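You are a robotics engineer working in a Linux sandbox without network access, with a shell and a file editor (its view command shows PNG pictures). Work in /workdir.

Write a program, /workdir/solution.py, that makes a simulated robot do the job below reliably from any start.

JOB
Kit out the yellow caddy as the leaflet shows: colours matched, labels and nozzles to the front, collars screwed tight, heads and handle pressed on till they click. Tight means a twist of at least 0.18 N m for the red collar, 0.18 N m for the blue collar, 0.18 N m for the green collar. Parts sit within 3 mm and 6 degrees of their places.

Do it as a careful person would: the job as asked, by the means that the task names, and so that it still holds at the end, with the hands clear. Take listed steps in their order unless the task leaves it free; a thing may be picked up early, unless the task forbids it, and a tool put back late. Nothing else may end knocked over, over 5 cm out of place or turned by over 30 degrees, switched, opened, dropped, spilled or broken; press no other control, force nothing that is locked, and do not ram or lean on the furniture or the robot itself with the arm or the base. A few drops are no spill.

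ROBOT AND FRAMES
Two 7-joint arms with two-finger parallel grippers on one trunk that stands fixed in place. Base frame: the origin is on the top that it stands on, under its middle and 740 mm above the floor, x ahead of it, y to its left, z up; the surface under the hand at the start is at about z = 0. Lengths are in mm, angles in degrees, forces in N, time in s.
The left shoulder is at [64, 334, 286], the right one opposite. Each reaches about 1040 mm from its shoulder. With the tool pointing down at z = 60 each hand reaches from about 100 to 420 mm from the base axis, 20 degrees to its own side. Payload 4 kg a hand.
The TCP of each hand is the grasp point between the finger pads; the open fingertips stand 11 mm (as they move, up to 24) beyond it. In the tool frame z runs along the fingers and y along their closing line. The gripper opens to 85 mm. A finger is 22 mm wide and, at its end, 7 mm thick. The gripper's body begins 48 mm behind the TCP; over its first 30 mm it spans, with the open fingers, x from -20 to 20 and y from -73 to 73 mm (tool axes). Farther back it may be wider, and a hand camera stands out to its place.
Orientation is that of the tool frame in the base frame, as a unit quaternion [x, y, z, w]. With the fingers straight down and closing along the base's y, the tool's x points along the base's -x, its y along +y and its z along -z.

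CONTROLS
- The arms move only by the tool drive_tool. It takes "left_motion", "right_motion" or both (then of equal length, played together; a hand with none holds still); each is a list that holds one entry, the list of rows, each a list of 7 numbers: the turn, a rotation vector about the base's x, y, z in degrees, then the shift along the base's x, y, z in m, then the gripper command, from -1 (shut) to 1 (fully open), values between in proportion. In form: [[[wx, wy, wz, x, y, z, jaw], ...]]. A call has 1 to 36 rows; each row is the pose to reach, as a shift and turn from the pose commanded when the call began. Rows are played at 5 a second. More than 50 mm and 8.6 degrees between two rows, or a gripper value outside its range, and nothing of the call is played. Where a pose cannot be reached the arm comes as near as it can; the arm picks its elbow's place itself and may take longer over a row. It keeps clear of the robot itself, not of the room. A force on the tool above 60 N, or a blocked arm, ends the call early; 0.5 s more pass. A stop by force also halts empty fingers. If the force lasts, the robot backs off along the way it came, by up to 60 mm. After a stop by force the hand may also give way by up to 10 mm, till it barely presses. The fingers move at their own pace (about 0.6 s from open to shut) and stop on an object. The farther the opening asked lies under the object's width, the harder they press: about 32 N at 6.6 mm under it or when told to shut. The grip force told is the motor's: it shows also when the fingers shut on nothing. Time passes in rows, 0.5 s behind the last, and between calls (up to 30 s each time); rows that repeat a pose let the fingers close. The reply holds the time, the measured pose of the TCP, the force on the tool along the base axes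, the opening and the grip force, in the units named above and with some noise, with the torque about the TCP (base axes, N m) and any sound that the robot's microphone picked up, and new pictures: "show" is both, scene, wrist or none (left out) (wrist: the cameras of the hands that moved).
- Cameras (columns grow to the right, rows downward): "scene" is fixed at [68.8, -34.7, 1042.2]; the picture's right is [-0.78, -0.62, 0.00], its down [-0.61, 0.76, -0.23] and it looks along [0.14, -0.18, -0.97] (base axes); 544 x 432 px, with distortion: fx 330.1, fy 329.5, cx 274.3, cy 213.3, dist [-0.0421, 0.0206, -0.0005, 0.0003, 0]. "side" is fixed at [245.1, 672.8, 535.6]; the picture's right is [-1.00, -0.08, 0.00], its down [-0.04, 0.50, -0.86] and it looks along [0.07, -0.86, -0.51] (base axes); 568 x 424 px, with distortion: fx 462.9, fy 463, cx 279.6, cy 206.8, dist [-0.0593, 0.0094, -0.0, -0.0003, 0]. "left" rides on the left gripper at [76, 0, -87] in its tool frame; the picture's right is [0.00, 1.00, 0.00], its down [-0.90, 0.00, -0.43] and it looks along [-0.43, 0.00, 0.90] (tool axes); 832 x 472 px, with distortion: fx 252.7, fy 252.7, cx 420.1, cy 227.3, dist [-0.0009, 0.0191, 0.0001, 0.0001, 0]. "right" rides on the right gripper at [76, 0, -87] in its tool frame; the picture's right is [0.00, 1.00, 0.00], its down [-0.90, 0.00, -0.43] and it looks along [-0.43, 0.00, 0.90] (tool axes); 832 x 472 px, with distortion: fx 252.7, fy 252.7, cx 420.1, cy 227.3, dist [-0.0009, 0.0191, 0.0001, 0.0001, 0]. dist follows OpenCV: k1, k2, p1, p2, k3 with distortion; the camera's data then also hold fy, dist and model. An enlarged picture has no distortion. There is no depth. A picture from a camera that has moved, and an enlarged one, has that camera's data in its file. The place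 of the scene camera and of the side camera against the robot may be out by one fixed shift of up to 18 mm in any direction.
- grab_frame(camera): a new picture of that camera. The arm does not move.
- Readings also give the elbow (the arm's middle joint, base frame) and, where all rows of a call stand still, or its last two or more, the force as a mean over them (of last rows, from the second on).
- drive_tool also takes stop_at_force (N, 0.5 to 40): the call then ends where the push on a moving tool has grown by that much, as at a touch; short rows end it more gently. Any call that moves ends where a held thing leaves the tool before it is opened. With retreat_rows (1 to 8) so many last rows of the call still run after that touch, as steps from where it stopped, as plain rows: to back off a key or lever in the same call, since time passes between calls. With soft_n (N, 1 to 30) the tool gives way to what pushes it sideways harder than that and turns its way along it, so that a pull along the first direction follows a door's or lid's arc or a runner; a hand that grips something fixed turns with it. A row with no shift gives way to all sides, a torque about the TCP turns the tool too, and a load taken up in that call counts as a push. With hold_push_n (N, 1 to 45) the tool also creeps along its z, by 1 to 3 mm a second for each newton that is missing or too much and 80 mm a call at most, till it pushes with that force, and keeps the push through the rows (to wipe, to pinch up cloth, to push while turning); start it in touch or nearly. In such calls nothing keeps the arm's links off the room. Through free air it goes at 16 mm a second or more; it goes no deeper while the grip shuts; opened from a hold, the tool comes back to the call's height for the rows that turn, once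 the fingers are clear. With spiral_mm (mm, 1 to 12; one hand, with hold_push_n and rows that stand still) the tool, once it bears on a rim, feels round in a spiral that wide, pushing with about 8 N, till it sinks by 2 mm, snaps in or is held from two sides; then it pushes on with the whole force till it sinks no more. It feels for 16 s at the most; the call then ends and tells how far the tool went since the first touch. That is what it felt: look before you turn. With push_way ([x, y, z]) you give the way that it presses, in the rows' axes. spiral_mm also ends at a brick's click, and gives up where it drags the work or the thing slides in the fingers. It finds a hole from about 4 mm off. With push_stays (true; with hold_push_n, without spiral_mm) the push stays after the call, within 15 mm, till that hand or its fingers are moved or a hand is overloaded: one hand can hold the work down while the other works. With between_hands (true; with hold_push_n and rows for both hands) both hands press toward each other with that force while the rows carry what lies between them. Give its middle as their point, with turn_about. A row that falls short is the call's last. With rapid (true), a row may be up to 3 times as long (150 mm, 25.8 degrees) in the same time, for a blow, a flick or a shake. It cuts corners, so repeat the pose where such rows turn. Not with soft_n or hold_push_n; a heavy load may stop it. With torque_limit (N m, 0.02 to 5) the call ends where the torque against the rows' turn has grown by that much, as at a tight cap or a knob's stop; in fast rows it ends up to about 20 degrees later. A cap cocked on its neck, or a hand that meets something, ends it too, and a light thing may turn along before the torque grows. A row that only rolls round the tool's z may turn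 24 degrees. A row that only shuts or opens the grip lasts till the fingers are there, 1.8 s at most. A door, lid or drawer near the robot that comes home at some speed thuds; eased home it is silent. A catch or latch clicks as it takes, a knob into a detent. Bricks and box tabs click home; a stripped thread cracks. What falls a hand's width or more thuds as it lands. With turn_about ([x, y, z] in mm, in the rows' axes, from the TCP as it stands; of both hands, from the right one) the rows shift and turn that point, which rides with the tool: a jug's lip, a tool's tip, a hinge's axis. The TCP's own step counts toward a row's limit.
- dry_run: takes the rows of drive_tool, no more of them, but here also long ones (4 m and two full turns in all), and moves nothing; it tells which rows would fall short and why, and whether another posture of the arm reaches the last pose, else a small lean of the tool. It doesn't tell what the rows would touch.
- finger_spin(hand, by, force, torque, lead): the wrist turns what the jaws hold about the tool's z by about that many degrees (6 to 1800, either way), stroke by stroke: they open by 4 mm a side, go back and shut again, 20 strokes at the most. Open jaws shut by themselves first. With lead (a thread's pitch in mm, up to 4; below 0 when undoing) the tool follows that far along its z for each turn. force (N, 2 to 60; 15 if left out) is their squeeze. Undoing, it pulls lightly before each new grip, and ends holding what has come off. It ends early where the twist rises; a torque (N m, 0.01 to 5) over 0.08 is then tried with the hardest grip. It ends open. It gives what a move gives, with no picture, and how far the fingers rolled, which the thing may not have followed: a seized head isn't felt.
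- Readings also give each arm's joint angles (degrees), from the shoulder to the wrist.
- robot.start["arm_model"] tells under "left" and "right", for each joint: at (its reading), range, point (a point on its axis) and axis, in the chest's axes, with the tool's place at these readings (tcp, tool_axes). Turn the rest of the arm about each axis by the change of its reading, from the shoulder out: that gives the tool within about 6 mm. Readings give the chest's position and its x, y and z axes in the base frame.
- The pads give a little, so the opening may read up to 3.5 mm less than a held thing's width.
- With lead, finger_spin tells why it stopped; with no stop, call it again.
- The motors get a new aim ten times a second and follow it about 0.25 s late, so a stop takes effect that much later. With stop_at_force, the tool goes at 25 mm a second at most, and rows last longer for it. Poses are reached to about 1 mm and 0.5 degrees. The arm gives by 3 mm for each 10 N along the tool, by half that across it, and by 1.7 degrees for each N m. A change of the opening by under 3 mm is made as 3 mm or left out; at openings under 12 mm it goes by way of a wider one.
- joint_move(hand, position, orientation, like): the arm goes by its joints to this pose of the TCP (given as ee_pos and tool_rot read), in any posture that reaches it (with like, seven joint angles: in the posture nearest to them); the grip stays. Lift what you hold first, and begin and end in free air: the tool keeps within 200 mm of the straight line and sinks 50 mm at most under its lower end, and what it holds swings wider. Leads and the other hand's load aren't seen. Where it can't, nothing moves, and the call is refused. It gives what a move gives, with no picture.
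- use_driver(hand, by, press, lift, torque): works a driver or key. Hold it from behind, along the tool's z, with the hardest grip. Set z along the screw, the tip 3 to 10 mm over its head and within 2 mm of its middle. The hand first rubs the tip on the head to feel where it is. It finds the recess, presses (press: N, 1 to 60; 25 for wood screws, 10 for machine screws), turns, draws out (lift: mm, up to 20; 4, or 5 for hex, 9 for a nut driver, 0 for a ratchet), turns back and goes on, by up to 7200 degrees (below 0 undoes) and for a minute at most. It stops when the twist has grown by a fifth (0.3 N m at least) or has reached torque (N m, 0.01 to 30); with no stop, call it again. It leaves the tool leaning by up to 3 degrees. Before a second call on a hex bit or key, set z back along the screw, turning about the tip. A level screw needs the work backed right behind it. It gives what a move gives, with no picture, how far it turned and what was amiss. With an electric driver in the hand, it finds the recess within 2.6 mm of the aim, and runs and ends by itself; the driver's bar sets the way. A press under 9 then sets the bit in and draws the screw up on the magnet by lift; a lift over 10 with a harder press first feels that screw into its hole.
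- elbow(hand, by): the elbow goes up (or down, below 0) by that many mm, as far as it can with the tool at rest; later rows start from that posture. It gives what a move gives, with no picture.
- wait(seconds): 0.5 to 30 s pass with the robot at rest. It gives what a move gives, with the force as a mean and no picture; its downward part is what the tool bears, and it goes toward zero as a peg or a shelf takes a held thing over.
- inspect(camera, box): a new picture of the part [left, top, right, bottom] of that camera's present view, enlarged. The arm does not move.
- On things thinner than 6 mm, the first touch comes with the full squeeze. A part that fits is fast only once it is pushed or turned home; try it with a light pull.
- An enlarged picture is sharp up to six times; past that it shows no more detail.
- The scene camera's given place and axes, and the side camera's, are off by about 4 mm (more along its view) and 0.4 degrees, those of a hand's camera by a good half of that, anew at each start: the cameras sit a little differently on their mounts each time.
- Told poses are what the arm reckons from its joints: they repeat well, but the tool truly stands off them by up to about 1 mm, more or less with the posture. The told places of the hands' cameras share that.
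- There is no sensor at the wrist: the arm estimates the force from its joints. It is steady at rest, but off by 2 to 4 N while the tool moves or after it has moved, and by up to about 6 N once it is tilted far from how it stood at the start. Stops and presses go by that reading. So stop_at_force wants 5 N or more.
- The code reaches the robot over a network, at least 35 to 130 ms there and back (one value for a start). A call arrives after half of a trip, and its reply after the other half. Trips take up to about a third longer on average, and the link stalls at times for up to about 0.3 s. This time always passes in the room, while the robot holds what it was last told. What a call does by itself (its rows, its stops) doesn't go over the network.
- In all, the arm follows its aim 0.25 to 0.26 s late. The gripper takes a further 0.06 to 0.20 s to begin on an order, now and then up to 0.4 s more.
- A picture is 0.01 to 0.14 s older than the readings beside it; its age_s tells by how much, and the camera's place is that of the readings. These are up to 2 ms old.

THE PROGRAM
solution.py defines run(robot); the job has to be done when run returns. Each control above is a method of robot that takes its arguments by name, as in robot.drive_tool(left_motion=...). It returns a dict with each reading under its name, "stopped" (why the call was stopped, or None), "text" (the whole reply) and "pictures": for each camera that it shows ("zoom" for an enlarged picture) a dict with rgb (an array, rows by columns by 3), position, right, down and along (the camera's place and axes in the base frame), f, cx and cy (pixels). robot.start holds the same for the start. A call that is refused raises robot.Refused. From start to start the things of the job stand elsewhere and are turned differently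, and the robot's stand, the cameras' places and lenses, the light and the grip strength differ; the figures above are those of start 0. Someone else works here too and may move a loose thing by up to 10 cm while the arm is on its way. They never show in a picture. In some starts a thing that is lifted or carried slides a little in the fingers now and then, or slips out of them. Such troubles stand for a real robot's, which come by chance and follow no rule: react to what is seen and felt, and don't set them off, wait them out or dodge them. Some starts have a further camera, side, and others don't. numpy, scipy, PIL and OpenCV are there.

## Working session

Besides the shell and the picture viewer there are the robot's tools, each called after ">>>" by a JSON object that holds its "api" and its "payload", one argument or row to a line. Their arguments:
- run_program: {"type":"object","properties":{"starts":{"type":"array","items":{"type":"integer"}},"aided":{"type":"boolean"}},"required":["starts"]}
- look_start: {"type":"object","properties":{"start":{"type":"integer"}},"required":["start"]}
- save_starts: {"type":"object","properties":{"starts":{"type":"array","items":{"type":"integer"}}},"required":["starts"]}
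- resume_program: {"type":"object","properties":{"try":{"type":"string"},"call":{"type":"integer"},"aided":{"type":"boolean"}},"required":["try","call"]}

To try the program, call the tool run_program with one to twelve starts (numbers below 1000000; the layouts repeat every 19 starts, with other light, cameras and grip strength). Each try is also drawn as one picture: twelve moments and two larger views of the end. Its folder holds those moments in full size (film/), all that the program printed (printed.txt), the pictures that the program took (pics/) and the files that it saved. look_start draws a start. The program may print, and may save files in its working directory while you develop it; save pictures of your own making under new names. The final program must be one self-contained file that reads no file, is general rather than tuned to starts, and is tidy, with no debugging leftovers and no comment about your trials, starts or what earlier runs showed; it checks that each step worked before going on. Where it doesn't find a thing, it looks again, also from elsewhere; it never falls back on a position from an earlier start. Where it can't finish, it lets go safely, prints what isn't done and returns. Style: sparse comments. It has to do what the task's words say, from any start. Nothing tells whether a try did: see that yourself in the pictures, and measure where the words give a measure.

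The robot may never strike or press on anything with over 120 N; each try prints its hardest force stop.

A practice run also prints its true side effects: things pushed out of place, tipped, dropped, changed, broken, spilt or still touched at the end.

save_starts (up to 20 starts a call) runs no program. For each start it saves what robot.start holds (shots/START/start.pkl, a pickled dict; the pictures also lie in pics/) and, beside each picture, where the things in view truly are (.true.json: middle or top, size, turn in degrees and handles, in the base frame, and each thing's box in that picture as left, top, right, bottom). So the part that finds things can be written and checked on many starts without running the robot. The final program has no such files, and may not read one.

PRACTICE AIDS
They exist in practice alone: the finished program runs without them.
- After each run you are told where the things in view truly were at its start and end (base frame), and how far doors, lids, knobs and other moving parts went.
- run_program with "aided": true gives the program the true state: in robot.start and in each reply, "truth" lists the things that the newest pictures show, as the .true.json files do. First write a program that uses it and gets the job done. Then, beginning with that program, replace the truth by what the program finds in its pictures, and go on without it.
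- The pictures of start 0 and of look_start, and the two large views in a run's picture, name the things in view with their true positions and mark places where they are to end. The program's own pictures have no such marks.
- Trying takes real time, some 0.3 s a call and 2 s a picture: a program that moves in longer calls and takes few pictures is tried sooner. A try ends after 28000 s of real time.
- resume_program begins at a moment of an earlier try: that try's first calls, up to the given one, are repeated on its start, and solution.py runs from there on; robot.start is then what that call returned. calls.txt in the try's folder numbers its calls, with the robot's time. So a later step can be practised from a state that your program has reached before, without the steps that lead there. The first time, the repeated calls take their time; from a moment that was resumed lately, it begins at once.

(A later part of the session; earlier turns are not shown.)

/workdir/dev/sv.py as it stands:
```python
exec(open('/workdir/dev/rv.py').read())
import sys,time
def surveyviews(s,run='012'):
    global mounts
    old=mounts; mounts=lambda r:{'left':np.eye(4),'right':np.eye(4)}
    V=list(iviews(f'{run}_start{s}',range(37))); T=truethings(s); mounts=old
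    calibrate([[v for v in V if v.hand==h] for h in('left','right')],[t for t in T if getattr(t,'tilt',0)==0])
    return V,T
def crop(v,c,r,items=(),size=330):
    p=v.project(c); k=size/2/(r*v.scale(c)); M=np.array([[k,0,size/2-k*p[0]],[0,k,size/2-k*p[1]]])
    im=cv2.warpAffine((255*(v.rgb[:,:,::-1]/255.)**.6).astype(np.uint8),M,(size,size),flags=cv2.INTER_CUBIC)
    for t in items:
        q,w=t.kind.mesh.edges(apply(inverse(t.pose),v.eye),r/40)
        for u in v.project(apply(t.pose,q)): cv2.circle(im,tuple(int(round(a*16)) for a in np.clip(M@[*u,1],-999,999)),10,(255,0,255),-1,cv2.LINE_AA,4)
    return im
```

```bash
cd /workdir && cat src/30_view.py src/35_find.py
```

```text
# ---------------------------------------------------------------- pictures

HUES = {"red": (-25, -12, 11, 17), "orange": (12, 17, 29, 35), "yellow": (31, 37, 56, 68),
        "green": (75, 95, 160, 175), "blue": (192, 204, 234, 244)}


def ramp(value, zero, one):
    return np.clip((value - zero) / (one - zero), 0, 1)


def blur(image, sigma):
    return cv2.GaussianBlur(image, (0, 0), sigma)


def colour_cast(rgb):
    rgb = blur(rgb.astype(np.float32), 2)[::4, ::4].reshape(-1, 3) + 1
    lit = rgb[(rgb.mean(1) > np.median(rgb)) & (rgb.max(1) < 245)]
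    return np.median(lit / lit.mean(1, keepdims=True), axis=0)


def camera_pose(picture):
    pose = shift(*picture["position"])
    pose[:3, :3] = Rotation.from_matrix(np.transpose([picture[axis] for axis in ("right", "down", "along")])).as_matrix()
    return pose


class View:
    """An enlarged picture from a hand's camera, with that camera's pose."""

    def __init__(self, picture, tool, width, mount, cast):
        self.f, self.centre = picture["f"], np.array([picture["cx"], picture["cy"]])
        self.rgb = np.clip(picture["rgb"] / cast, 0, 255).astype(np.uint8)
        self.size = np.array(self.rgb.shape[1::-1])
        self.told, self.tool, self.width = camera_pose(picture), tool, width
        self.pose = self.told @ mount
        self.clear = np.ones(self.rgb.shape[:2], np.uint8)
        for piece in gripper_outline(width):
            corners = np.clip(self.project(apply(tool, piece)), -20000, 20000).astype(np.int32)
            cv2.fillConvexPoly(self.clear, cv2.convexHull(corners), 0)
        self.clear = cv2.erode(self.clear, None, iterations=int(2 + self.f / 130))
        self.masks = {}
        self.tones = np.uint16(1000 * np.log(blur(self.rgb.astype(np.float32), 0.8) + 20))

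    @property
    def eye(self):
        return self.pose[:3, 3]

    def project(self, points):
        local = (points - self.eye) @ self.pose[:3, :3]
        return self.centre + self.f * local[..., :2] / np.maximum(local[..., 2:], 1e-3)

    def scale(self, points):
        """Pixels per mm at these points."""
        return self.f / np.maximum((points - self.eye) @ self.pose[:3, 2], 30)

    def framed(self, points):
        pixels = self.project(points)
        return ((pixels > 3) & (pixels < self.size - 4)).all(-1)

    def at(self, image, points):
        column, row = np.clip(np.round(self.project(points)), 0, self.size - 1).astype(int).T
        return image[row, column]

    def shows(self, points, screens=()):
        """Which points are in the picture and not behind the gripper or the given things."""
        seen = self.framed(points) & (self.at(self.clear, points) > 0)
        for thing in screens:
            seen[seen] = ~thing.hides(self.eye, points[seen])
        return seen

    def mask(self, colour):
        """How well each pixel fits a colour or a finish, from 0 to 255."""
        if colour not in self.masks:
            rgb = blur(self.rgb.astype(np.float32), 0.7)
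            hue, saturation, value = cv2.split(cv2.cvtColor(rgb, cv2.COLOR_RGB2HSV))
            vivid = ramp(saturation * value / (value + 12), 0.14, 0.26)
            light = value / np.percentile(value[::4, ::4][self.clear[::4, ::4] >= self.clear.max()] + 1, 75)
            if colour in HUES:
                a, b, c, d = HUES[colour]
                hue = (hue - a) % 360 + a
                fit = vivid * ramp(hue, a, b) * ramp(hue, d, c)
            elif colour == "speckled":
                size = min(1.0, 0.75 * self.eye[2] / self.f)
                small = cv2.resize(np.log1p(light), None, fx=size, fy=size, interpolation=cv2.INTER_AREA)
                rough = np.sqrt(np.abs(cv2.medianBlur(cv2.cornerMinEigenVal(small, 3), 5)))
                fit = (1 - vivid) * cv2.resize(ramp(rough, 0.011, 0.023), tuple(self.size))
            else:
                fit = (1 - vivid) * ramp(light, *((0.7, 0.5) if colour == "dark" else (0.4, 0.6)))
            self.masks[colour] = (255 * fit * self.clear).astype(np.uint8)
        return self.masks[colour]


def sample(image, pixels):
    return cv2.remap(image, np.float32(pixels), None, cv2.INTER_LINEAR, borderMode=cv2.BORDER_REPLICATE)


class Probes:
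    """Short search lines across a model's edges in one picture."""

    def __init__(self, view, points, ways, reach):
        pixels = view.project(points)
        along = view.project(points + 0.1 * ways) - pixels
        self.scale = np.median(view.scale(points))
        along = unit(along)
        across = along[:, ::-1] * [1, -1]
        self.points = points
        self.slope = np.stack([np.einsum("ij,ij->i", view.project(points + 0.1 * e) - pixels, across) * 10
                               for e in np.eye(3)], 1)
        self.half = int(np.clip(reach * self.scale, 4, 70)) + 2
        line = pixels[:, None] + np.arange(-self.half - 1, self.half + 2)[:, None] * across[:, None]
        line, along = np.float32(line), np.float32(along[:, None])
        tones = np.float32(sum(sample(view.tones, line + k * along) for k in (-2.7, -0.9, 0.9, 2.7))) / 4000
        steep = np.sqrt(np.square(tones[:, 2:] - tones[:, :-2]) @ np.ones(3, np.float32)) / 2
        before, here, after = steep[:, :-2], steep[:, 1:-1], steep[:, 2:]
        peak = (here > before) & (here >= after)
        self.offsets = np.arange(1 - self.half, self.half) + peak * (after - before) / np.maximum(
            2 * (2 * here - before - after), 1e-9)
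        self.strength = peak * here ** 2 / (here ** 2 + 0.03 ** 2) * np.sqrt(here / (steep.max(1, keepdims=True) + 1e-9))

    def pull(self, moved, width):
        """For probes whose edges have moved so many pixels: the way to the picture's edge, and its weight."""
        miss = self.offsets - moved[:, None]
        weight = self.strength * np.exp(-0.5 * (miss / max(width * self.scale, 0.8)) ** 2)
        best = np.arange(len(miss)), weight.argmax(1)
        return miss[best], weight[best]

    def jacobian(self, frame):
        """How the edges move in the picture for shifts along and turns round a frame's axes."""
        return np.c_[self.slope @ frame[:3, :3], np.radians(np.cross(self.points - frame[:3, 3], self.slope)) @ frame[:3, :3]]


# ---------------------------------------------------------------- finding things

SLIDING = np.array([8, 8, 0.01, 0.01, 0.01, 12])
FREE = np.array([8, 8, 5, 12, 12, 12])
SURE, CLEAR = 0.42, 0.62


def probe(thing, view, screens, reach):
    mesh = thing.kind.mesh
    if not view.framed(apply(thing.pose, thing.kind.hull)).any():
        return None
    points, ways = mesh.edges(apply(inverse(thing.pose), view.eye), np.sqrt(mesh.radius) / 3.5)
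    points = apply(thing.pose, points)
    seen = view.shows(points, screens)
    return Probes(view, points[seen], ways[seen] @ thing.pose[:3, :3].T, reach) if seen.sum() > 12 else None


def probe_pads(view, reach):
    points, ways = Mesh(*finger_pads(view.width)).edges(apply(inverse(view.tool), view.eye), 1.0)
    points = apply(view.tool, points)
    return Probes(view, points, ways @ view.tool[:3, :3].T, reach) if view.framed(points).all() else None


def solve(rows, sofar, width):
    """The step, in standard deviations, that lays the probed edges on the pictures' edges."""
    step = np.zeros(len(sofar))
    for _ in range(6):
        matrix, pull = np.eye(len(step)), -(sofar + step)
        for probes, jacobian in rows:
            miss, weight = probes.pull(jacobian @ step, width)
            weight = weight / (4 * (0.25 + (0.3 * probes.scale) ** 2))
            matrix = matrix + jacobian.T @ (jacobian * weight[:, None])
            pull = pull + jacobian.T @ (weight * miss)
        step += np.linalg.solve(matrix, pull)
    return step


def fitted(thing, views, screens, play=SLIDING, frame=None, widths=(4, 2, 1, 0.6)):
    """The thing, moved by about play at most (along and round frame's axes) to match the pictures."""
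    frame = shift(*thing.middle) if frame is None else frame
    inside, sofar = inverse(frame) @ thing.pose, np.zeros(6)
    for width in widths:
        found = filter(None, (probe(thing, view, screens, 3 * width) for view in views))
        sofar += solve([(probes, probes.jacobian(frame) * play) for probes in found], sofar, width)
        thing = thing.moved(frame @ nudged(np.eye(4), sofar * play) @ inside)
    if thing.kind.round:
        thing.pose = thing.pose @ turn(EZ, -(sofar * play)[3:] @ inside[:3, 2])
    return thing


def edge_support(thing, views, screens):
    found = filter(None, (probe(thing, view, screens, 2) for view in views))
    weights = np.concatenate([np.zeros(10), *(p.pull(np.zeros(len(p.points)), 0.9)[1] for p in found)])
    return weights.mean()


def tint(thing, views, screens, patch):
    """How much of a patch on a thing is seen in the thing's colour, and how much is seen at all."""
    spots, normals = apply(thing.pose, patch[:, :3]), patch[:, 3:] @ thing.pose[:3, :3].T
    coloured = seen = 0.0
    for view in views:
        facing = np.einsum("ij,ij->i", unit(view.eye - spots), normals) - 0.15
        keep = facing > 0
        keep[keep] = view.shows(spots[keep], [thing, *screens])
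        if keep.any():
            coloured += facing[keep] @ view.at(view.mask(thing.colour), spots[keep]) / 255 / len(spots)
            seen += facing[keep].sum() / len(spots)
    return coloured, seen


def support(thing, views, screens, known=True):
    """How well the pictures bear out that the thing is at its pose, from 0 to 1."""
    coloured, seen = tint(thing, views, screens, thing.kind.tinted)
    stained, bare = tint(thing, views, screens, thing.kind.plain)
    fit = (coloured + 0.003) / (seen + 0.004) - stained / (bare + 0.05)
    # Shade and reflections spoil the colours of these parts, so they count for little once the part is known.
    least = 0.9 if known and thing.kind in (BOTTLE, TUBE) else 0
    return edge_support(thing, views, screens) / thing.kind.contrast * max(ramp(fit / thing.kind.purity, 0.15, 0.75), least)


class Votes:
    """Level slices over a part of the bench that tell how often each point is seen in a colour."""
    CELL = 4.0

    def __init__(self, views, colour, known, low, high):
        self.low, self.shape = low, tuple(((high - low) / self.CELL).astype(int))
        self.slices, self.warps, self.weights, self.layers, self.toward = {}, {}, {}, [], []
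        grid = np.dstack([*(np.indices(self.shape) * self.CELL + low[:, None, None]), np.full(self.shape, 70)])
        for eye, group in itertools.groupby(views, lambda view: tuple(view.eye.round(-1))):
            self.layers.append([(view, self.layer(view, colour, known)) for view in group])
            self.toward.append(unit(np.float32(eye - grid)))

    @staticmethod
    def layer(view, colour, known):
        """Where the colour is seen, and where it could be. Known things are blanked out."""
        alike, parts = view.clear * np.uint8(255), view.clear * np.uint8(255)
        for thing in known:
            image = alike if thing.colour == colour or (colour not in HUES and thing.colour in HUES) else parts
            if (image is alike or thing.kind.grips) and view.framed(apply(thing.pose, thing.kind.hull)).any():
                for quad in np.clip(view.project(apply(thing.pose, thing.kind.mesh.quads)), -9000, 9000):
                    cv2.fillConvexPoly(image, quad.astype(np.int32), 0)
        mask = cv2.dilate(view.mask(colour), None)
        return blur(np.minimum(np.dstack([mask, np.maximum(mask, parts)]), cv2.erode(alike, None, iterations=3)[..., None]), 2)

    def warp(self, view, layer, level):
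        lens = np.c_[EX * view.f, EY * view.f, [*view.centre, 1]] @ view.pose[:3, :3].T
        plane = np.c_[EY * self.CELL, EX * self.CELL, [*self.low, level * self.CELL] - view.eye]
        return cv2.split(cv2.warpPerspective(layer, lens @ plane, self.shape[::-1], flags=cv2.WARP_INVERSE_MAP))

    def at(self, level, normal):
        if level not in self.warps:
            self.warps[level] = np.array([np.max([self.warp(*pair, level) for pair in group], axis=0) for group in self.layers])
        if normal not in self.weights:
            self.weights[normal] = np.maximum(np.array(self.toward) @ unit(np.float32(normal)) - 0.15, 0)
        if (level, normal) not in self.slices:
            coloured, seen = np.einsum("vcij,vij->cij", self.warps[level], self.weights[normal])
            self.slices[level, normal] = np.uint8(255 * (coloured + 2) / (seen + 10))
        return self.slices[level, normal]

    def scores(self, pose, patch):
        """For each cell, the mean vote of a patch when its pose is shifted there."""
        cells = np.round(apply(pose, patch[::3, :3]) / self.CELL).astype(int)
        normals = np.round(1.3 * patch[::3, 3:] @ pose[:3, :3].T)
        pad = np.abs(cells[:, :2]).max(initial=1)
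        total = np.zeros(np.add(self.shape, 2 * pad), np.uint16)
        shown = normals[:, 2] >= 0
        for (i, j, level), normal in zip(cells[shown], normals[shown]):
            total[pad - i:pad - i + self.shape[0], pad - j:pad - j + self.shape[1]] += self.at(level, tuple(normal))
        return total[pad:-pad, pad:-pad] / np.float32(255 * max(shown.sum(), 1))

    def guesses(self, kind, rest, places):
        """The likeliest poses of a part in one of its rests, at so many places, with their scores."""
        period = 360 / kind.turns if abs(rest[2, 2]) > 0.999 else 360
        poses = [turn(EZ, yaw) @ rest for yaw in np.arange(0, period, 5 if kind.mesh.radius > 100 else 15)]
        poses = [shift(*-apply(pose, kind.tinted[:, :3].mean(0))[:2]) @ pose for pose in poses]
        scores = np.array([self.scores(pose, kind.tinted) - 0.7 * self.scores(pose, kind.plain) for pose in poses])
        best = scores.max(0)
        peaks = np.argwhere((best == ndimage.maximum_filter(best, 9)) & (best > max(0.12 if len(kind.plain) else 0.21, 0.4 * best.max())))
        for i, j in sorted(peaks, key=lambda peak: -best[tuple(peak)])[:places]:
            corner = np.maximum([i - 4, j - 4], 0)
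            window = scores[:, corner[0]:i + 5, corner[1]:j + 5]
            by_turn = window.max((1, 2))
            by_turn *= by_turn == ndimage.maximum_filter1d(by_turn, 1 + len(poses) // 8 * 2, mode="wrap")
            for k in np.argsort(-by_turn)[:min(1 + len(poses) // 12, np.count_nonzero(by_turn), 3)]:
                cell = corner + np.unravel_index(window[k].argmax(), window[k].shape)
                yield by_turn[k], shift(*(self.low + cell * self.CELL)) @ poses[k]


def neighbours(thing):
    """Poses round a match, in case it has settled on the wrong edges."""
    frame = upright(*apply(thing.pose, thing.kind.tinted[:, :3].mean(0)), heading(thing.pose[:, 1]))
    steps = [shift(*10 * turn(EZ, a)[:2, 0]) for a in range(0, 360, 90)] + [turn(EZ, a) for a in (22, -22, 180)]
    return [thing.moved(frame @ step @ inverse(frame) @ thing.pose) for step in steps]


def first(pairs, count):
    return sorted(pairs, key=lambda pair: -pair[0])[:count]


def best_match(thing, guesses, views, screens):
    """Fits each guess as it rests, and the best ones also tilted. Gives the support and the thing."""
    def tried(guess, play, widths, count=12):
        hull = apply(guess.pose, guess.kind.hull)
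        shown = [(view.shows(hull).mean() * view.scale(guess.middle), view) for view in views]
        shown = [view for size, view in first(shown, count) if size > 0]
        match = fitted(guess, shown, screens, play, widths=widths)
        return support(match, shown, screens, known=False) * (0.87 if play is FREE else 1), match

    rough = first([tried(thing.moved(pose), SLIDING, (4, 1.5), 5) for pose in guesses], 3)
    if rough and 0.15 < rough[0][0] < CLEAR:
        rough += [tried(near, SLIDING, (4, 1.5), 5) for near in neighbours(rough[0][1])]
    rough = [match for score, match in first(rough, 3) if score > 0.7 * first(rough, 1)[0][0]]
    fine = [tried(match, *how) for match in rough for how in ((SLIDING, (2, 1, 0.6)), (FREE, (5, 3, 2, 1, 0.6)))]
    return first([(0.0, thing), *fine], 1)[0]


def search(thing, views, others, low, high):
    votes = Votes(views, thing.colour, others, low, high)
    guesses = [guess for rest in thing.kind.rests for floor in ((0, RACK_TOP) if thing.kind.grips else (0,))
               for guess in votes.guesses(thing.kind, shift(z=floor) @ rest, 3)]
    return best_match(thing, [pose for _, pose in first(guesses, 20)], views, others)


def calibrate(cameras, things):
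    """Fits the cameras' mounts and the things' poses together. cameras: lists of one camera's views."""
    play = np.r_[np.tile(SLIDING, len(things)), np.tile([2, 2, 3, 0.3, 0.3, 0.3], len(cameras))]
    before = [difference(np.eye(4), inverse(views[0].told) @ views[0].pose) for views in cameras]
    sofar = np.r_[np.zeros(6 * len(things)), *before] / play
    poses = [thing.pose for thing in things]
    for width in (5, 3, 2, 1.3, 0.8, 0.5):
        rows = []
        for number, views in enumerate(cameras, len(things)):
            for view in views:
                found = [probe(thing, view, things[:k] + things[k + 1:], 3 * width) for k, thing in enumerate(things)]
                for k, probes in enumerate([*found, probe_pads(view, 3 * width)]):
                    if probes:
                        jacobian = np.zeros((len(probes.points), len(sofar) // 6, 6))
                        jacobian[:, number] = -probes.jacobian(view.pose)
                        if k < len(things):
                            jacobian[:, k] = probes.jacobian(shift(*things[k].pose[:3, 3]))
                        rows.append((probes, jacobian.reshape(-1, len(sofar)) * play))
        sofar += solve(rows, sofar, width)
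        steps = (sofar * play).reshape(-1, 6)
        for thing, pose, step in zip(things, poses, steps):
            thing.pose = nudged(pose, step)
        mounts = [nudged(np.eye(4), step) for step in steps[len(things):]]
        for views, mount in zip(cameras, mounts):
            for view in views:
                view.pose = view.told @ mount
    return mounts
```

```bash
cd /workdir; cat dev/log.py dev/st.py dev/holdtest.py; cat tools/lg.sh; ls runs dev tools
```

```text
# ---- development only
import pickle, time, traceback, builtins
np.set_printoptions(precision=1, suppress=True, linewidth=200)
class Tap:
    def __init__(s, robot, save=True):
        s.r, s.start, s.Refused, s.truth, s.clock, s.n = robot, robot.start, robot.Refused, [], 0, 0
        s.f = open('replies.pkl', 'wb') if save else None
        s.put('start', {}, robot.start)
    def put(s, name, kw, r):
        if s.f:
            if isinstance(r, dict):
                r = {**r, 'pictures': {k: {**p, 'rgb': cv2.imencode('.png', np.ascontiguousarray(p['rgb']))[1]} for k, p in r['pictures'].items()}}
            pickle.dump((name, kw, r), s.f); s.f.flush()
    def __getattr__(s, name):
        def f(**kw):
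            s.n += 1
            try: r = getattr(s.r, name)(**kw)
            except s.Refused as e:
                s.put(name, kw, str(e)); LOG('REFUSED', name, str(e)[:300]); raise
            s.put(name, kw, r); s.truth = r.get('truth') or s.truth; s.clock = r.get('clock', s.clock)
            opts = {k: v for k, v in kw.items() if k in ('stop_at_force', 'hold_push_n', 'spiral_mm', 'by', 'torque_limit')}
            if name == 'elbow': LOG('elbow', kw, r[kw['hand'] + '_joint angles'][2], r['stopped'])
            elif opts or 'out of reach' in r['text'] or 'leant' in r['text'] or r['stopped'] or 'heard' in r['text']:
                h = kw.get('hand') or ('left' if 'left_motion' in kw else 'right')
                extra = [l[:260].replace('the force on the tool changed by as much as was asked; the commanded pose now lies on the row\'s line, as far along as the tool got', 'FORCE')
                         for l in r['text'].split('\n') if not l.startswith(("left_", "right_", "chest", "clock", "hardest", "stops so")) and "joints allow" not in l]
                LOG('.', name, opts, h, r.get(h + '_ee_pos'), 'F', r.get(h + '_force'), 'w', r.get(h + '_width'), extra)
            return r
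        return f
LOGF = None; TAP = None; DEPTH = [0]
def LOG(*a):
    builtins.print('%4d %5.0f' % (TAP.n, TAP.clock), ' ' * DEPTH[0], *a, file=LOGF, flush=True)
def print(*a):
    LOG('!!', *a); builtins.print('%d:' % TAP.n, *(str(x)[:150] for x in a))
WORD = {CADDY: 'cleaning caddy', BOTTLE: 'sprayer bottle', TUBE: 'dip tube', COLLAR: ' collar', HEAD: 'trigger head', BRUSH: 'scrubbing', PUMICE: 'pumice', HANDLE: 'caddy handle'}
def ERR(t):
    if t.pose is None: return 'lost'
    c = t.middle
    T = [x for x in TAP.truth if WORD.get(t.kind, '?') in x['name'] and (t.colour not in COLOURS or x['name'].startswith(t.colour))]
    out = 'at %s yaw %.0f lean %.1f' % (c, heading(t.pose[:, 0]), lean(t.pose[:3, 2]))
    if not T: return out
    x = min(T, key=lambda x: np.linalg.norm(c - x['centre']))
    return out + ' ERR %s %.1f (tilt %s)' % (c - x['centre'], wrap(heading(t.pose[:, 0]) - x['yaw'], 360 / (1 if t.kind is BOTTLE else t.kind.turns)) * (not t.kind.round), x['tilt'])
def POSE(p): return '(%.0f %.0f %.0f|%.0f %.0f)' % (*p[:3, 3], heading(p[:, 0]), lean(-p[:3, 2]))
LAST = [0]
_support = support
def support(*a, **k):
    LAST.append(_support(*a, **k)); return LAST[-1]
JOB = []; STATES = [None]
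_init, _enlarge = Job.__init__, Hand.enlarge
def _i(s, r): JOB[:] = [s]; _init(s, r)
def _e(s, *a): v = _enlarge(s, *a); v.n = TAP.n; return v
Job.__init__, Hand.enlarge = _i, _e
def CODE(a):
    return [CODE(x) for x in a] if isinstance(a, (list, tuple)) else {'T': a.name} if isinstance(a, Thing) else {'H': a.side} if isinstance(a, Hand) else {'V': a.n} if isinstance(a, View) else a
def STATE(name, a):
    j = JOB[0]
    pickle.dump(dict(n=TAP.n, name=name, args=CODE(a), ground=j.bench.ground[ConvexHull(j.bench.ground).vertices] if len(j.bench.ground) > 4 else j.bench.ground, origin=getattr(j, 'origin', None),
        things={t.name: {k: CODE(v) for k, v in vars(t).items() if k not in ('name', 'kind', 'colour', 'seat', 'base')} for t in j.bench.things},
        hands={h.side: {k: CODE(v) for k, v in vars(h).items() if k not in ('robot', 'linkage', 'picture')} for h in j.hands}), STATES[0]); STATES[0].flush()
def trace(cls, name, say):
    old = getattr(cls, name)
    def new(self, *a, **k):
        n = len(LAST); t0 = time.process_time(); h = a[0].hold if name == 'check_hold' else None
        if name == 'route' and self is not JOB[0].bench: return old(self, *a, **k)
        STATE(name, a); DEPTH[0] += 1
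        try: r = old(self, *a, **k)
        finally: DEPTH[0] -= 1
        dt = time.process_time() - t0
        LOG(name, say(self, r, *a), *(['sup %.2f' % max(LAST[n:])] if LAST[n:] and name not in ('take', 'install', 'survey') else []),
            *([difference(np.eye(4), shift(z=-10) @ a[0].hold @ inverse(h) @ shift(z=10))] if h is not None else []), *(['cpu %.0f' % dt] if dt > 3 else []))
        return r
    setattr(cls, name, new)
for n in ('spot', 'confirm', 'inspect'): trace(Job, n, lambda s, r, t, *a: f'{t.name} {r} {ERR(t)}')
trace(Job, 'check_hold', lambda s, r, h, *a: f'{h.held.name} {ERR(h.held)}')
trace(Job, 'glance', lambda s, r, *a: r)
trace(Job, 'survey', lambda s, r: ' '.join(str(difference(np.eye(4), h.mount).round(2).tolist()) for h in s.hands) + str([t.name for t in s.parts if t.label_seen]))
trace(Job, 'take', lambda s, r, t, *a: f'{t.name} w {r[0].width} q {r[0].joints}')
trace(Job, 'install', lambda s, r, t: f'======== {t.name} done={t.done}')
trace(Bench, 'transfer', lambda s, r, t, *a: f'{t.name} {r[0].side} {POSE(r[2])} w {grasps(t.kind)[1][r[1]]}/{grasps(t.kind)[2][r[1]]} c {grasps(t.kind)[3][r[1]]:.0f}' + (' stop ' + POSE(r[3]) if r[3] is not None else ''))
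trace(Bench, 'route', lambda s, r, h, g: f'{h.side} {POSE(g)} cost {r[0]:.0f} z {r[1][[0,-1],2,3] if r[1] is not None else 0} q3 {h.joints[2]:.0f}')
trace(Hand, 'swing', lambda s, r, g: f'{s.side} {POSE(g)}')
_run = run
def run(robot, save=True, out='log.txt'):
    global LOGF, TAP
    STATES[0] = open(out.replace('.txt', '.pkl'), 'wb'); LOGF = open(out, 'w'); TAP = Tap(robot, save)
    try: _run(TAP)
    except Exception:
        LOG(traceback.format_exc()); raise
    LOG('end cpu', time.process_time())
# states(run,name,lo,hi) -> yields (job, args, n) rebuilt from the run's log.pkl
exec(open('/workdir/dev/sv.py').read())
def POSE(p): return '(%.0f %.0f %.0f|%.0f %.0f)' % (*p[:3, 3], heading(p[:, 0]), lean(-p[:3, 2]))
def allp(path):
    f=open(path,'rb')
    while True:
        try: yield pickle.load(f)
        except EOFError: return
def vnums(a): return sum(map(vnums,a),[]) if isinstance(a,list) else [a['V']] if isinstance(a,dict) and 'V' in a else []
def states(run,name,lo=0,hi=None,what=''):
    hi=(lo or 9999) if hi is None else hi
    S=[s for s in allp(f'/workdir/runs/{run}/log.pkl') if s['name']==name and lo<=s['n']<=hi and what in str(s['args'][:1])+str([h['held'] for h in s['hands'].values()])]
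    class R: pass
    r=R(); r.start=next(allp(f'/workdir/runs/{run}/replies.pkl'))[2]
    for p in r.start['pictures'].values(): p['rgb']=cv2.imdecode(p['rgb'],1)
    need=sorted(set(vnums([s['args'] for s in S]))); it=iviews(run,need) if need else iter(()); V={}
    for s in S:
        while any(n not in V for n in vnums(s['args'])): v=next(it); V[v.n]=v
        for n in [n for n in V if n<min(vnums(s['args']) or [0])-25]: del V[n]
        job=Job(r); T={t.name:t for t in job.bench.things}; H={h.side:h for h in job.hands}
        def D(a): return [D(x) for x in a] if isinstance(a,list) else (T[a['T']] if 'T' in a else H[a['H']] if 'H' in a else V[a['V']]) if isinstance(a,dict) else a
        for d,o in ((s['things'],T),(s['hands'],H)):
            for k in d: vars(o[k]).update({a:D(b) for a,b in d[k].items()})
        job.bench.ground=s['ground']; job.origin=s['origin']; job.T=T
        if len(s['ground'])>4: job.bench.fence=ConvexHull(s['ground']).equations
        yield job,D(s['args']),s['n']
def err(t,v):
    W={CADDY:'cleaning caddy',BOTTLE:'sprayer bottle',TUBE:'dip tube',COLLAR:' collar',HEAD:'trigger head',BRUSH:'scrubbing',PUMICE:'pumice',HANDLE:'caddy handle'}
    c=t.middle
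    X=[x for x in v.truth if W[t.kind] in x['name'] and (t.colour not in COLOURS or x['name'].startswith(t.colour))]
    if not X: return None,None
    x=min(X,key=lambda x:np.linalg.norm(c-x['centre'])); return c-x['centre'],x
exec(open('/workdir/dev/st.py').read())
rng=np.random.default_rng(0); R={}
for run in sys.argv[1:]:
    last=None
    for job,(h,v),n in states(run,'check_hold'):
        t=h.held; H=h.hold
        if not any(np.abs(inverse(H)-grasps(t.kind)[0]).max((1,2))<1.5) or last==t.name: continue
        last=t.name; e,x=err(t.moved(v.tool@H),v)
        foot=[0,0,t.kind.mesh.low[2]*(t.kind is TUBE)]; out=[]
        for s,a in ((0,0),(4,0),(12,0),(0,4),(0,-12),(3,18)):
            pads=v.tool@shift(z=10); h.hold=inverse(v.tool)@pads@turn(EY,-a)@inverse(pads)@shift(z=s)@v.tool@H; t.pose=v.tool@h.hold
            job.check_hold(h,v); d=apply(h.hold,foot)-apply(H,foot); out.append('%4.1f %4.1f %2.0f'%(d[0],d[2],gap(h.hold,H)[1]))
        print(n,t.name[-9:].ljust(9),'%.0f'%h.width,'|'.join(out),flush=True)
#!/bin/sh
# lg.sh run from to [grep -v pattern]
grep -v -E "${4:-route|glance False|confirm caddy True|swing}" /workdir/runs/$1/log.txt | sed 's/  */ /g; s/stopped in row//; s/drive_tool//; s/\[ /[/g; s/(tilt 0) //; s/stop_at_force/feel/' | awk -v a=$2 -v b=$3 '$1>=a && $1<=b' | cut -d' ' -f2,4- | cut -c1-200
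dev:
e1.py
e2.py
e3.py
e4.py
e5.py
e6.py
f1.py
f2.py
f3.py
holdtest.py
kin.py
log.py
mounts.pkl
pcase.py
pl.py
plantest.py
poses
refit.py
replay.py
rv.py
shape.py
st.py
stats.py
surv.py
sv.py
tru.py
x_lim.py
x_survey.py
xlib.py

runs:
002_start0
003_start0
004_start15
005_start0
006_start10
007_start10
008_start10
009_start12
009_start15
009_start16
009_start2
009_start5
009_start8
010_start0
011_start10
011_start17
011_start6
011_start9
012_start19
012_start20
012_start21
012_start22
012_start23
012_start24
012_start26
012_start27
012_start30
012_start31
012_start34
012_start35
013_start3
014_start0
014_start15
014_start3
014_start5
015_start38
015_start41
015_start43
015_start53

tools:
calls.py
dump.py
ed.py
lg.sh
mont.py
q.py
surv.sh
tab.py
```

```bash
cd /workdir && tools/lg.sh 015_start53 300 400 | head -70
```

```text
302 .  {'feel': 7} right [256.4, -143.3, 223.7] F [0.2, -0.6, 1.0] w 0.0 [' 7 (right hand): FORCE']
303 .  {'hold_push_n': 45} right [257.5, -142.8, 222.4] F [-3.3, -4.2, 43.1] w 0.0 []
304 .  {'hold_push_n': 4} right [256.1, -143.3, 222.8] F [0.6, -0.6, 3.4] w 0.0 []
308 inspect green head True at [239.8 -143.8 168.5] yaw -89 lean 0.6 ERR [-0.2 0.2 -0.5] 0.3 (tilt 2) sup 0.81
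308 install ======== green head done=True
308 transfer red head right (313 -427 73|-3 4) w 24.0/40.0 c 0
312 confirm red head True at [306.1 -427.4 46. ] yaw -93 lean 3.7 ERR [1.1 -0.4 0. ] -0.5 (tilt 3) sup 0.85
315 .  {'feel': 12} right [313.3, -427.7, 72.5] F [-0.3, -1.2, 0.5] w 40.4 []
316 take red head w 24.0 q [2.6 22.8 33. 141. -41.9 21.3 63.9]
320 check_hold red head at [237.7 40.7 228.2] yaw -91 lean 25.7 ERR [-6.3 0.7 6.2] -0.0 (tilt 1) sup 0.72 [-0. -0. -1.1 0.3 -25.7 -0. ]
321 confirm red collar True at [253.7 40.6 145. ] yaw -91 lean 0.2 ERR [-1.3 -0.4 -1. ] -0.0 sup 0.88
323 check_hold red head at [243.1 40.3 222.1] yaw -91 lean 0.2 ERR [-7.9 0.3 3.1] -0.1 (tilt 25) sup 0.68 [0. -0. -0. 0.1 0. -0. ]
324 confirm red collar False at [253.6 40.1 145. ] yaw -91 lean 0.2 ERR [-1.4 -0.9 -1. ] -0.0 sup 0.00
327 .  {'feel': 7} right [249.2, 39.9, 220.3] F [-0.3, -0.4, 0.7] w 24.0 [' 4 (right hand): FORCE']
329 check_hold red head at [243.3 40.2 221.8] yaw -91 lean 0.1 ERR [-8.7 0.2 3.8] -0.1 (tilt 25) sup 0.68 [0. -0. -0. 0. 0. -0.]
330 confirm red collar False at [253.6 40.1 145. ] yaw -91 lean 0.2 ERR [-1.4 -0.9 -1. ] -0.0 sup 0.00
333 .  {'feel': 7} right [247.9, 39.9, 220.1] F [0.5, -1.3, 1.5] w 24.0 [' 4 (right hand): FORCE']
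334 .  {'hold_push_n': 8, 'spiral_mm': 4} right [247.7, 40.7, 220.0] F [-0.9, -2.0, 8.3] w 24.0 ['the right tool went since the first touch: [-0.2, 0.3, 0.0]']
335 .  {'feel': 7} right [247.7, 41.1, 219.9] F [-0.5, -1.7, -0.2] w 24.0 [' 2 (right hand): FORCE']
337 check_hold red head at [242.6 40.6 222.4] yaw -91 lean 0.1 ERR [-8.4 0.6 3.4] -0.3 (tilt 25) sup 0.68 [0. -0. 0. 0. 0. 0.]
338 confirm red collar False at [253.5 40.2 145. ] yaw -91 lean 0.2 ERR [-1.5 -0.8 -1. ] -0.0 sup 0.00
341 .  {'feel': 7} right [247.8, 40.1, 220.3] F [-0.2, 0.9, 1.3] w 24.0 [' 4 (right hand): FORCE']
342 .  {'hold_push_n': 8, 'spiral_mm': 4} right [247.7, 41.3, 220.1] F [-0.5, -2.0, 8.5] w 24.0 ['the right tool went since the first touch: [-0.2, 0.7, 0.0]']
343 .  {'feel': 7} right [247.6, 40.9, 220.0] F [-0.1, -0.9, 1.3] w 24.0 [' 3 (right hand): FORCE']
344 !! Setback: the red head does not go in
346 .  {} right [309.8, -428.4, 227.4] F [1.2, -0.8, 1.1] w 24.0 ['right hand out of reach, approached as far as the arm can: row 8 (row 8: joint 4 at its end (1 is at the shoulder); short by 17.0 mm 
347 elbow {'hand': 'right', 'by': 91.00456924938828} 23.5 None
347 !! Setback: the right hand fell short
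348 .  {'feel': 7} right [310.9, -429.2, 209.7] F [1.0, -1.5, -0.9] w 24.0 ['right hand out of reach, approached as far as the arm can: row 5 (row 5: joint 4 at its end (1 is at the shoulder); short b
349 .  {} right [310.9, -429.1, 209.6] F [1.3, -1.5, -0.7] w 36.0 ['heard: thud']
351 elbow {'hand': 'right', 'by': 52.112283992006496} -13.6 None
351 transfer blue head right (307 -255 26|-77 16) w 71.5/85.0 c 31 stop (346 245 12|120 90)
353 elbow {'hand': 'right', 'by': 26.81758152883117} -13.9 None
355 elbow {'hand': 'right', 'by': 156.62652143721505} -111.7 None
359 elbow {'hand': 'right', 'by': 42.13962619757854} -157.9 None
360 confirm blue head True at [310.1 -270.7 21.7] yaw 89 lean 107.5 ERR [-0.9 0.3 0.7] 1.8 (tilt 107) sup 0.72
360 confirm blue head True at [310.2 -270.7 21.7] yaw 89 lean 107.5 ERR [-0.8 0.3 0.7] 1.7 (tilt 107) sup 0.79
362 .  {'feel': 12} right [306.9, -255.0, 23.2] F [1.3, -0.4, 1.3] w 85.2 []
363 take blue head w 74.0 q [-131.5 -37.9 -154.6 132.9 1.1 21.2 -106. ]
365 elbow {'hand': 'right', 'by': 18.92778193924994} -159.6 None
368 elbow {'hand': 'right', 'by': 23.70734883804346} -164.5 None
370 elbow {'hand': 'right', 'by': 27.32937726510596} -168.0 None
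371 check_hold blue head at [360.3 240.2 39.4] yaw 102 lean 89.6 ERR [-0.7 1.2 0.4] -17.4 (tilt 89) sup 0.79 [0.2 0.3 0.4 0.1 -0.3 -0.7]
374 .  {'feel': 7} right [368.0, 227.6, 19.6] F [-0.3, -0.5, 0.0] w 74.0 [' 4 (right hand): FORCE']
377 elbow {'hand': 'right', 'by': 29.72441513738943} -166.1 None
377 install ======== blue head done=False cpu 3
377 transfer red head right (306 -429 207|86 3) w 71.5/85.0 c 31
379 elbow {'hand': 'right', 'by': 19.97327388151143} -148.4 None
384 spot red head True at [287. -472.3 29. ] yaw -111 lean 27.1 ERR [-6. -2.3 15. ] 173.9 (tilt 93) sup 0.50
384 glance True sup 0.69
384 transfer red head left (280 -466 48|62 28) w 71.5/85.0 c 31
387 .  {} left [278.2, -294.2, 383.3] F [-0.5, 1.2, -0.1] w 85.2 ['left hand out of reach, approached as far as the arm can: row 8 (row 8: the arm would meet the other arm; short by 11.0 mm and 1.0 de
388 elbow {'hand': 'left', 'by': 96.71042987254782} -86.3 None
388 !! Setback: the left hand fell short
388 transfer blue head left (372 219 17|120 60) w 71.5/85.0 c 43
389 .  {} left [278.3, -293.7, 383.1] F [-0.1, 1.2, 0.3] w 85.2 ['left hand out of reach, approached as far as the arm can: row 1 (row 1: the arm would meet the other arm; short by 20.0 mm and 0.0 deg
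390 elbow {'hand': 'left', 'by': 97.03065360390042} -86.3 None
390 !! Setback: the left hand fell short
390 transfer red head left (280 -466 48|62 28) w 71.5/85.0 c 31
391 .  {} left [278.3, -293.7, 383.2] F [-0.1, 1.2, 0.3] w 85.2 ['left hand out of reach, approached as far as the arm can: row 1 (row 1: the arm would meet the other arm; short by 20.0 mm and 0.0 deg
392 elbow {'hand': 'left', 'by': 97.0236987904882} -86.3 None
392 !! Setback: the left hand fell short
392 transfer blue head left (372 219 17|120 60) w 71.5/85.0 c 43
393 .  {} left [278.3, -293.7, 383.2] F [-0.1, 1.3, 0.2] w 85.2 ['left hand out of reach, approached as far as the arm can: row 1 (row 1: the arm would meet the other arm; short by 20.0 mm and 0.0 deg
394 elbow {'hand': 'left', 'by': 97.0236987904882} -86.3 None
394 !! Setback: the left hand fell short
394 transfer red head left (280 -466 48|62 28) w 71.5/85.0 c 31
395 .  {} left [278.3, -293.7, 383.2] F [-0.1, 1.2, 0.3] w 85.2 ['left hand out of reach, approached as far as the arm can: row 1 (row 1: the arm would meet the other arm; short by 20.0 mm and 0.0 deg
396 elbow {'hand': 'left', 'by': 97.0236987904882} -86.3 None
396 !! Setback: the left hand fell short
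```

```bash
cd /workdir && cat dev/sv.py dev/rv.py dev/pl.py dev/pcase.py dev/plantest.py tools/ed.py | cut -c1-220
```

```text
exec(open('/workdir/dev/rv.py').read())
import sys,time
def surveyviews(s,run='012'):
    global mounts
    old=mounts; mounts=lambda r:{'left':np.eye(4),'right':np.eye(4)}
    V=list(iviews(f'{run}_start{s}',range(37))); T=truethings(s); mounts=old
    calibrate([[v for v in V if v.hand==h] for h in('left','right')],[t for t in T if getattr(t,'tilt',0)==0])
    return V,T
def crop(v,c,r,items=(),size=330):
    p=v.project(c); k=size/2/(r*v.scale(c)); M=np.array([[k,0,size/2-k*p[0]],[0,k,size/2-k*p[1]]])
    im=cv2.warpAffine((255*(v.rgb[:,:,::-1]/255.)**.6).astype(np.uint8),M,(size,size),flags=cv2.INTER_CUBIC)
    for t in items:
        q,w=t.kind.mesh.edges(apply(inverse(t.pose),v.eye),r/40)
        for u in v.project(apply(t.pose,q)): cv2.circle(im,tuple(int(round(a*16)) for a in np.clip(M@[*u,1],-999,999)),10,(255,0,255),-1,cv2.LINE_AA,4)
    return im
# views(run, calls) -> {call: View with .truth,.hand}; mounts taken from the run's log
exec(open('/workdir/dev/shape.py').read())
import re,ast
def mounts(run):
    l=[l for l in open(f'/workdir/runs/{run}/log.txt') if ' survey ' in l][0]
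    m=re.findall(r'\[[-\d., ]+\]',l); return dict(zip(('left','right'),[nudged(np.eye(4),np.array(ast.literal_eval(x))) for x in m[:2]]))
def iviews(run,calls=None):
    f=open(f'/workdir/runs/{run}/replies.pkl','rb'); M=mounts(run); i=-1; cast={}; lens={}; w={}
    while calls is None or i<max(calls):
        i+=1
        try: n,kw,r=pickle.load(f)
        except EOFError: return
        if not isinstance(r,dict): continue
        for h in M:
            if h+'_width' in r: w[h]=r[h+'_width']
            if i==0:
                p=r['pictures'][h]; cast[h]=colour_cast(cv2.imdecode(p['rgb'],1)); lens[h]=inverse(toolpose(r,h))@camera_pose(p)
        if n=='inspect' and (calls is None or i in calls):
            h=kw['camera']; p=r['pictures']['zoom']; p['rgb']=cv2.imdecode(p['rgb'],1)
            v=View(p,camera_pose(p)@inverse(lens[h]),w[h],M[h],cast[h]); v.truth=r.get('truth'); v.hand=h; v.n=i
            yield v
def views(run,calls): return {v.n:v for v in iviews(run,calls)}
def true(v): return [x for x in map(truepose,v.truth or []) if x]
exec(open('/workdir/dev/shape.py').read())
import sys,time
def POSE(p): return '(%.0f %.0f %.0f|%.0f %.0f)' % (*p[:3, 3], heading(p[:, 0]), lean(-p[:3, 2]))
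class R: pass
def world(s,upto=None):
    r=R(); r.start=pickle.load(open(f'/workdir/shots/{s}/start.pkl','rb')); job=Job(r); T=truethings(s)
    for t in job.bench.things:
        x=[x for x in T if x.kind is t.kind and x.colour==t.colour][0]; T.remove(x); t.pose=x.pose
        if getattr(x,'tilt',0)>20: t.pose=pickle.load(open(f'/workdir/dev/poses/poses_{s+19}','rb'))[job.bench.things.index(t)]
    job.spread(); park(job)
    for t in job.parts if upto else []:
        if t.name==upto: return job,t
        t.pose=job.goal(t); t.aboard=t.done=True
    return job,None
def park(job):
    for h in job.hands: h.pose=h.home; h.joints=h.linkage.joints(h.pose[None])[0]; h.elbow=h.linkage.shoulder+[0,0,420]
def top(job,tools=(),k=.5):
    im=np.full((int(700*k),int(1300*k),3),255,np.uint8); P=lambda p:np.int32(np.c_[650-p[...,1].ravel(),600-p[...,0].ravel()]*k)
    C={'red':(0,0,255),'blue':(255,0,0),'green':(0,160,0),'yellow':(0,200,230),'orange':(0,128,255)}
    for t in job.bench.others():
        for x,y,z0,z1,hx,hy,r in t.kind.solids:
            cv2.polylines(im,[cv2.convexHull(P(apply(t.pose,np.vstack([ring(hx,hy,max(r,.1),z) for z in(z0,z1)])+[x,y,0])))],True,C.get(t.colour,(80,80,80)))
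    for c,r in ((np.zeros(3),68),*((h.linkage.shoulder,62) for h in job.hands)): cv2.circle(im,P(c)[0].tolist(),int(r*k),(0,0,0),2)
    cv2.polylines(im,[cv2.convexHull(P(job.bench.ground))],True,(200,200,200))
    for tl in tools:
        for b in gripper_balls(60): cv2.circle(im,P(apply(tl,b[:3]))[0].tolist(),int(b[3]*k),(255,0,255))
    return im
exec(open('/workdir/dev/pl.py').read())
def case(s,n,done=(),step=3):
    job,t=world(s,n)
    for p in job.parts:
        if p.name in done: p.pose=job.goal(p)
    h,k,tool,stop=job.bench.transfer(t,job.goal(t),True)
    print([(x.side,job.bench.grasp_costs(x,t,t.pose)[0].min().round(),job.bench.grasp_costs(x,t,job.goal(t))[0].min().round()) for x in job.hands])
    h.held,h.hold,h.width=t,inverse(grasps(t.kind)[0][k]),grasps(t.kind)[1][k]; h.pose=shift(z=MOUTH[t.kind]+20)@tool; h.joints=h.linkage.joints(h.pose[None])[0]
    g=job.goal(t) if stop is None else stop
    c,spin=job.bench.landing(h,g); G=shift(z=MOUTH[t.kind]+28)@g@spin@inverse(h.hold); rc,P=job.bench.route(h,G)
    print(s,n,h.side,POSE(h.pose),POSE(G),rc,h.joints,h.linkage.joints(G[None])[0])
    if P is not None and step:
        J=h.linkage.joints(P); st=h.linkage.strain(J); a=job.bench.awkwardness(h,P)-st
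        cr=job.bench.crowding(P,gripper_balls(h.width),40,[t])
        for i in range(0,25,step): print('  ',POSE(P[i]),J[i].round(),'%.0f %.0f %.0f'%(st[i],a[i],cr[i]))
def why(job,h,t,pose,n=6,mx=60):
    local,w,op,base=grasps(t.kind); tools=(likenesses(t.kind,pose)[:,None]@local); idx=np.tile(np.arange(len(local)),len(tools)); tools=tools.reshape(-1,4,4)
    ok=(lean(-tools[:,:3,2])<mx)&(np.abs(tools[:,2,1])<.36); tools,idx=tools[ok],idx[ok]
    lift=shift(z=max(190-apply(pose,t.kind.hull)[:,2].min(),50))
    st=[h.linkage.strain(h.linkage.joints(p)) for p in (tools,lift@tools,tools@shift(z=-HOVER))]
    aw=[job.bench.awkwardness(h,p)-s for p,s in zip((tools,lift@tools,tools@shift(z=-HOVER)),st)]
    cr=np.array([job.bench.crowding(p[None],gripper_balls(op[i]),7,[t])[0] for p,i in zip(tools,idx)])
    tot=sum(st)+sum(aw)+cr
    for i in np.argsort(tot)[:n]: print(h.side,POSE(tools[i]),w[idx[i]],op[idx[i]],'strain',[round(s[i]) for s in st],'near',[round(s[i]) for s in aw],'crowd',round(cr[i]))
exec(open('/workdir/dev/pl.py').read())
def sim(job,t,direct,out):
    park(job)
    for k in range(3):
        try: h,n,tool,stop=job.bench.transfer(t,job.goal(t),direct)
        except Trouble as e: out.append('!!'+str(e)); break
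        c0=job.bench.picks(h,t)[0][n]
        h.held,h.hold,h.width=t,inverse(grasps(t.kind)[0][n]),grasps(t.kind)[1][n]; h.pose=shift(z=MOUTH[t.kind]+20)@tool; h.joints=h.linkage.joints(h.pose[None])[0]
        g=job.goal(t) if stop is None else stop
        c,spin=job.bench.landing(h,g); rc,P=job.bench.route(h,shift(z=MOUTH[t.kind]+28)@g@spin@inverse(h.hold)); h.held=None; t.pose=g
        if max(c0,c,rc/2)>60 or lean(-tool[:3,2])>24 or grasps(t.kind)[3][n]>40 or stop is not None: out.append(f'{t.name}:{h.side[0]} t{lean(-tool[:3,2]):.0f} w{h.width:.0f} {c0:.0f}/{rc:.0f}/{c:.0f}'+(' STOP'+POSE(stop
        park(job)
        if stop is None or not direct: break
for s in map(int,sys.argv[1:]):
    job,_=world(s); out=[]; t0=time.time()
    for kinds in STEPS:
        if TUBE in kinds:
            job.take=lambda t,d:(sim(job,t,d,out),None); job.lift=job.lower=job.let_go=lambda *a:0
            for t in job.of(BRUSH,PUMICE): job.make_room(t)
        for t in sorted(job.of(*kinds),key=lambda t:np.inf if toppled(t) else np.linalg.norm(t.middle-job.caddy.middle)):
            sim(job,t,True,out); t.pose=job.goal(t)
    print(s,'%.0fs'%(time.time()-t0),'; '.join(out),flush=True)
# from ed import *: F('35_find'); R(old,new); B(start,end,new); writes at once
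import glob
S={}
def F(n): S['p']=glob.glob(f'/workdir/src/{n}*.py')[0] if '/' not in n else n
def _rw(f): s=open(S['p']).read(); s=f(s); open(S['p'],'w').write(s)
def R(a,b):
    def f(s): assert s.count(a)==1,(s.count(a),a); return s.replace(a,b)
    _rw(f)
def B(a,b,new):
    def f(s):
        assert s.count(a)==1,(s.count(a),a); i=s.index(a); j=s.index(b,i+1) if b else len(s); return s[:i]+new+s[j:]
    _rw(f)
```

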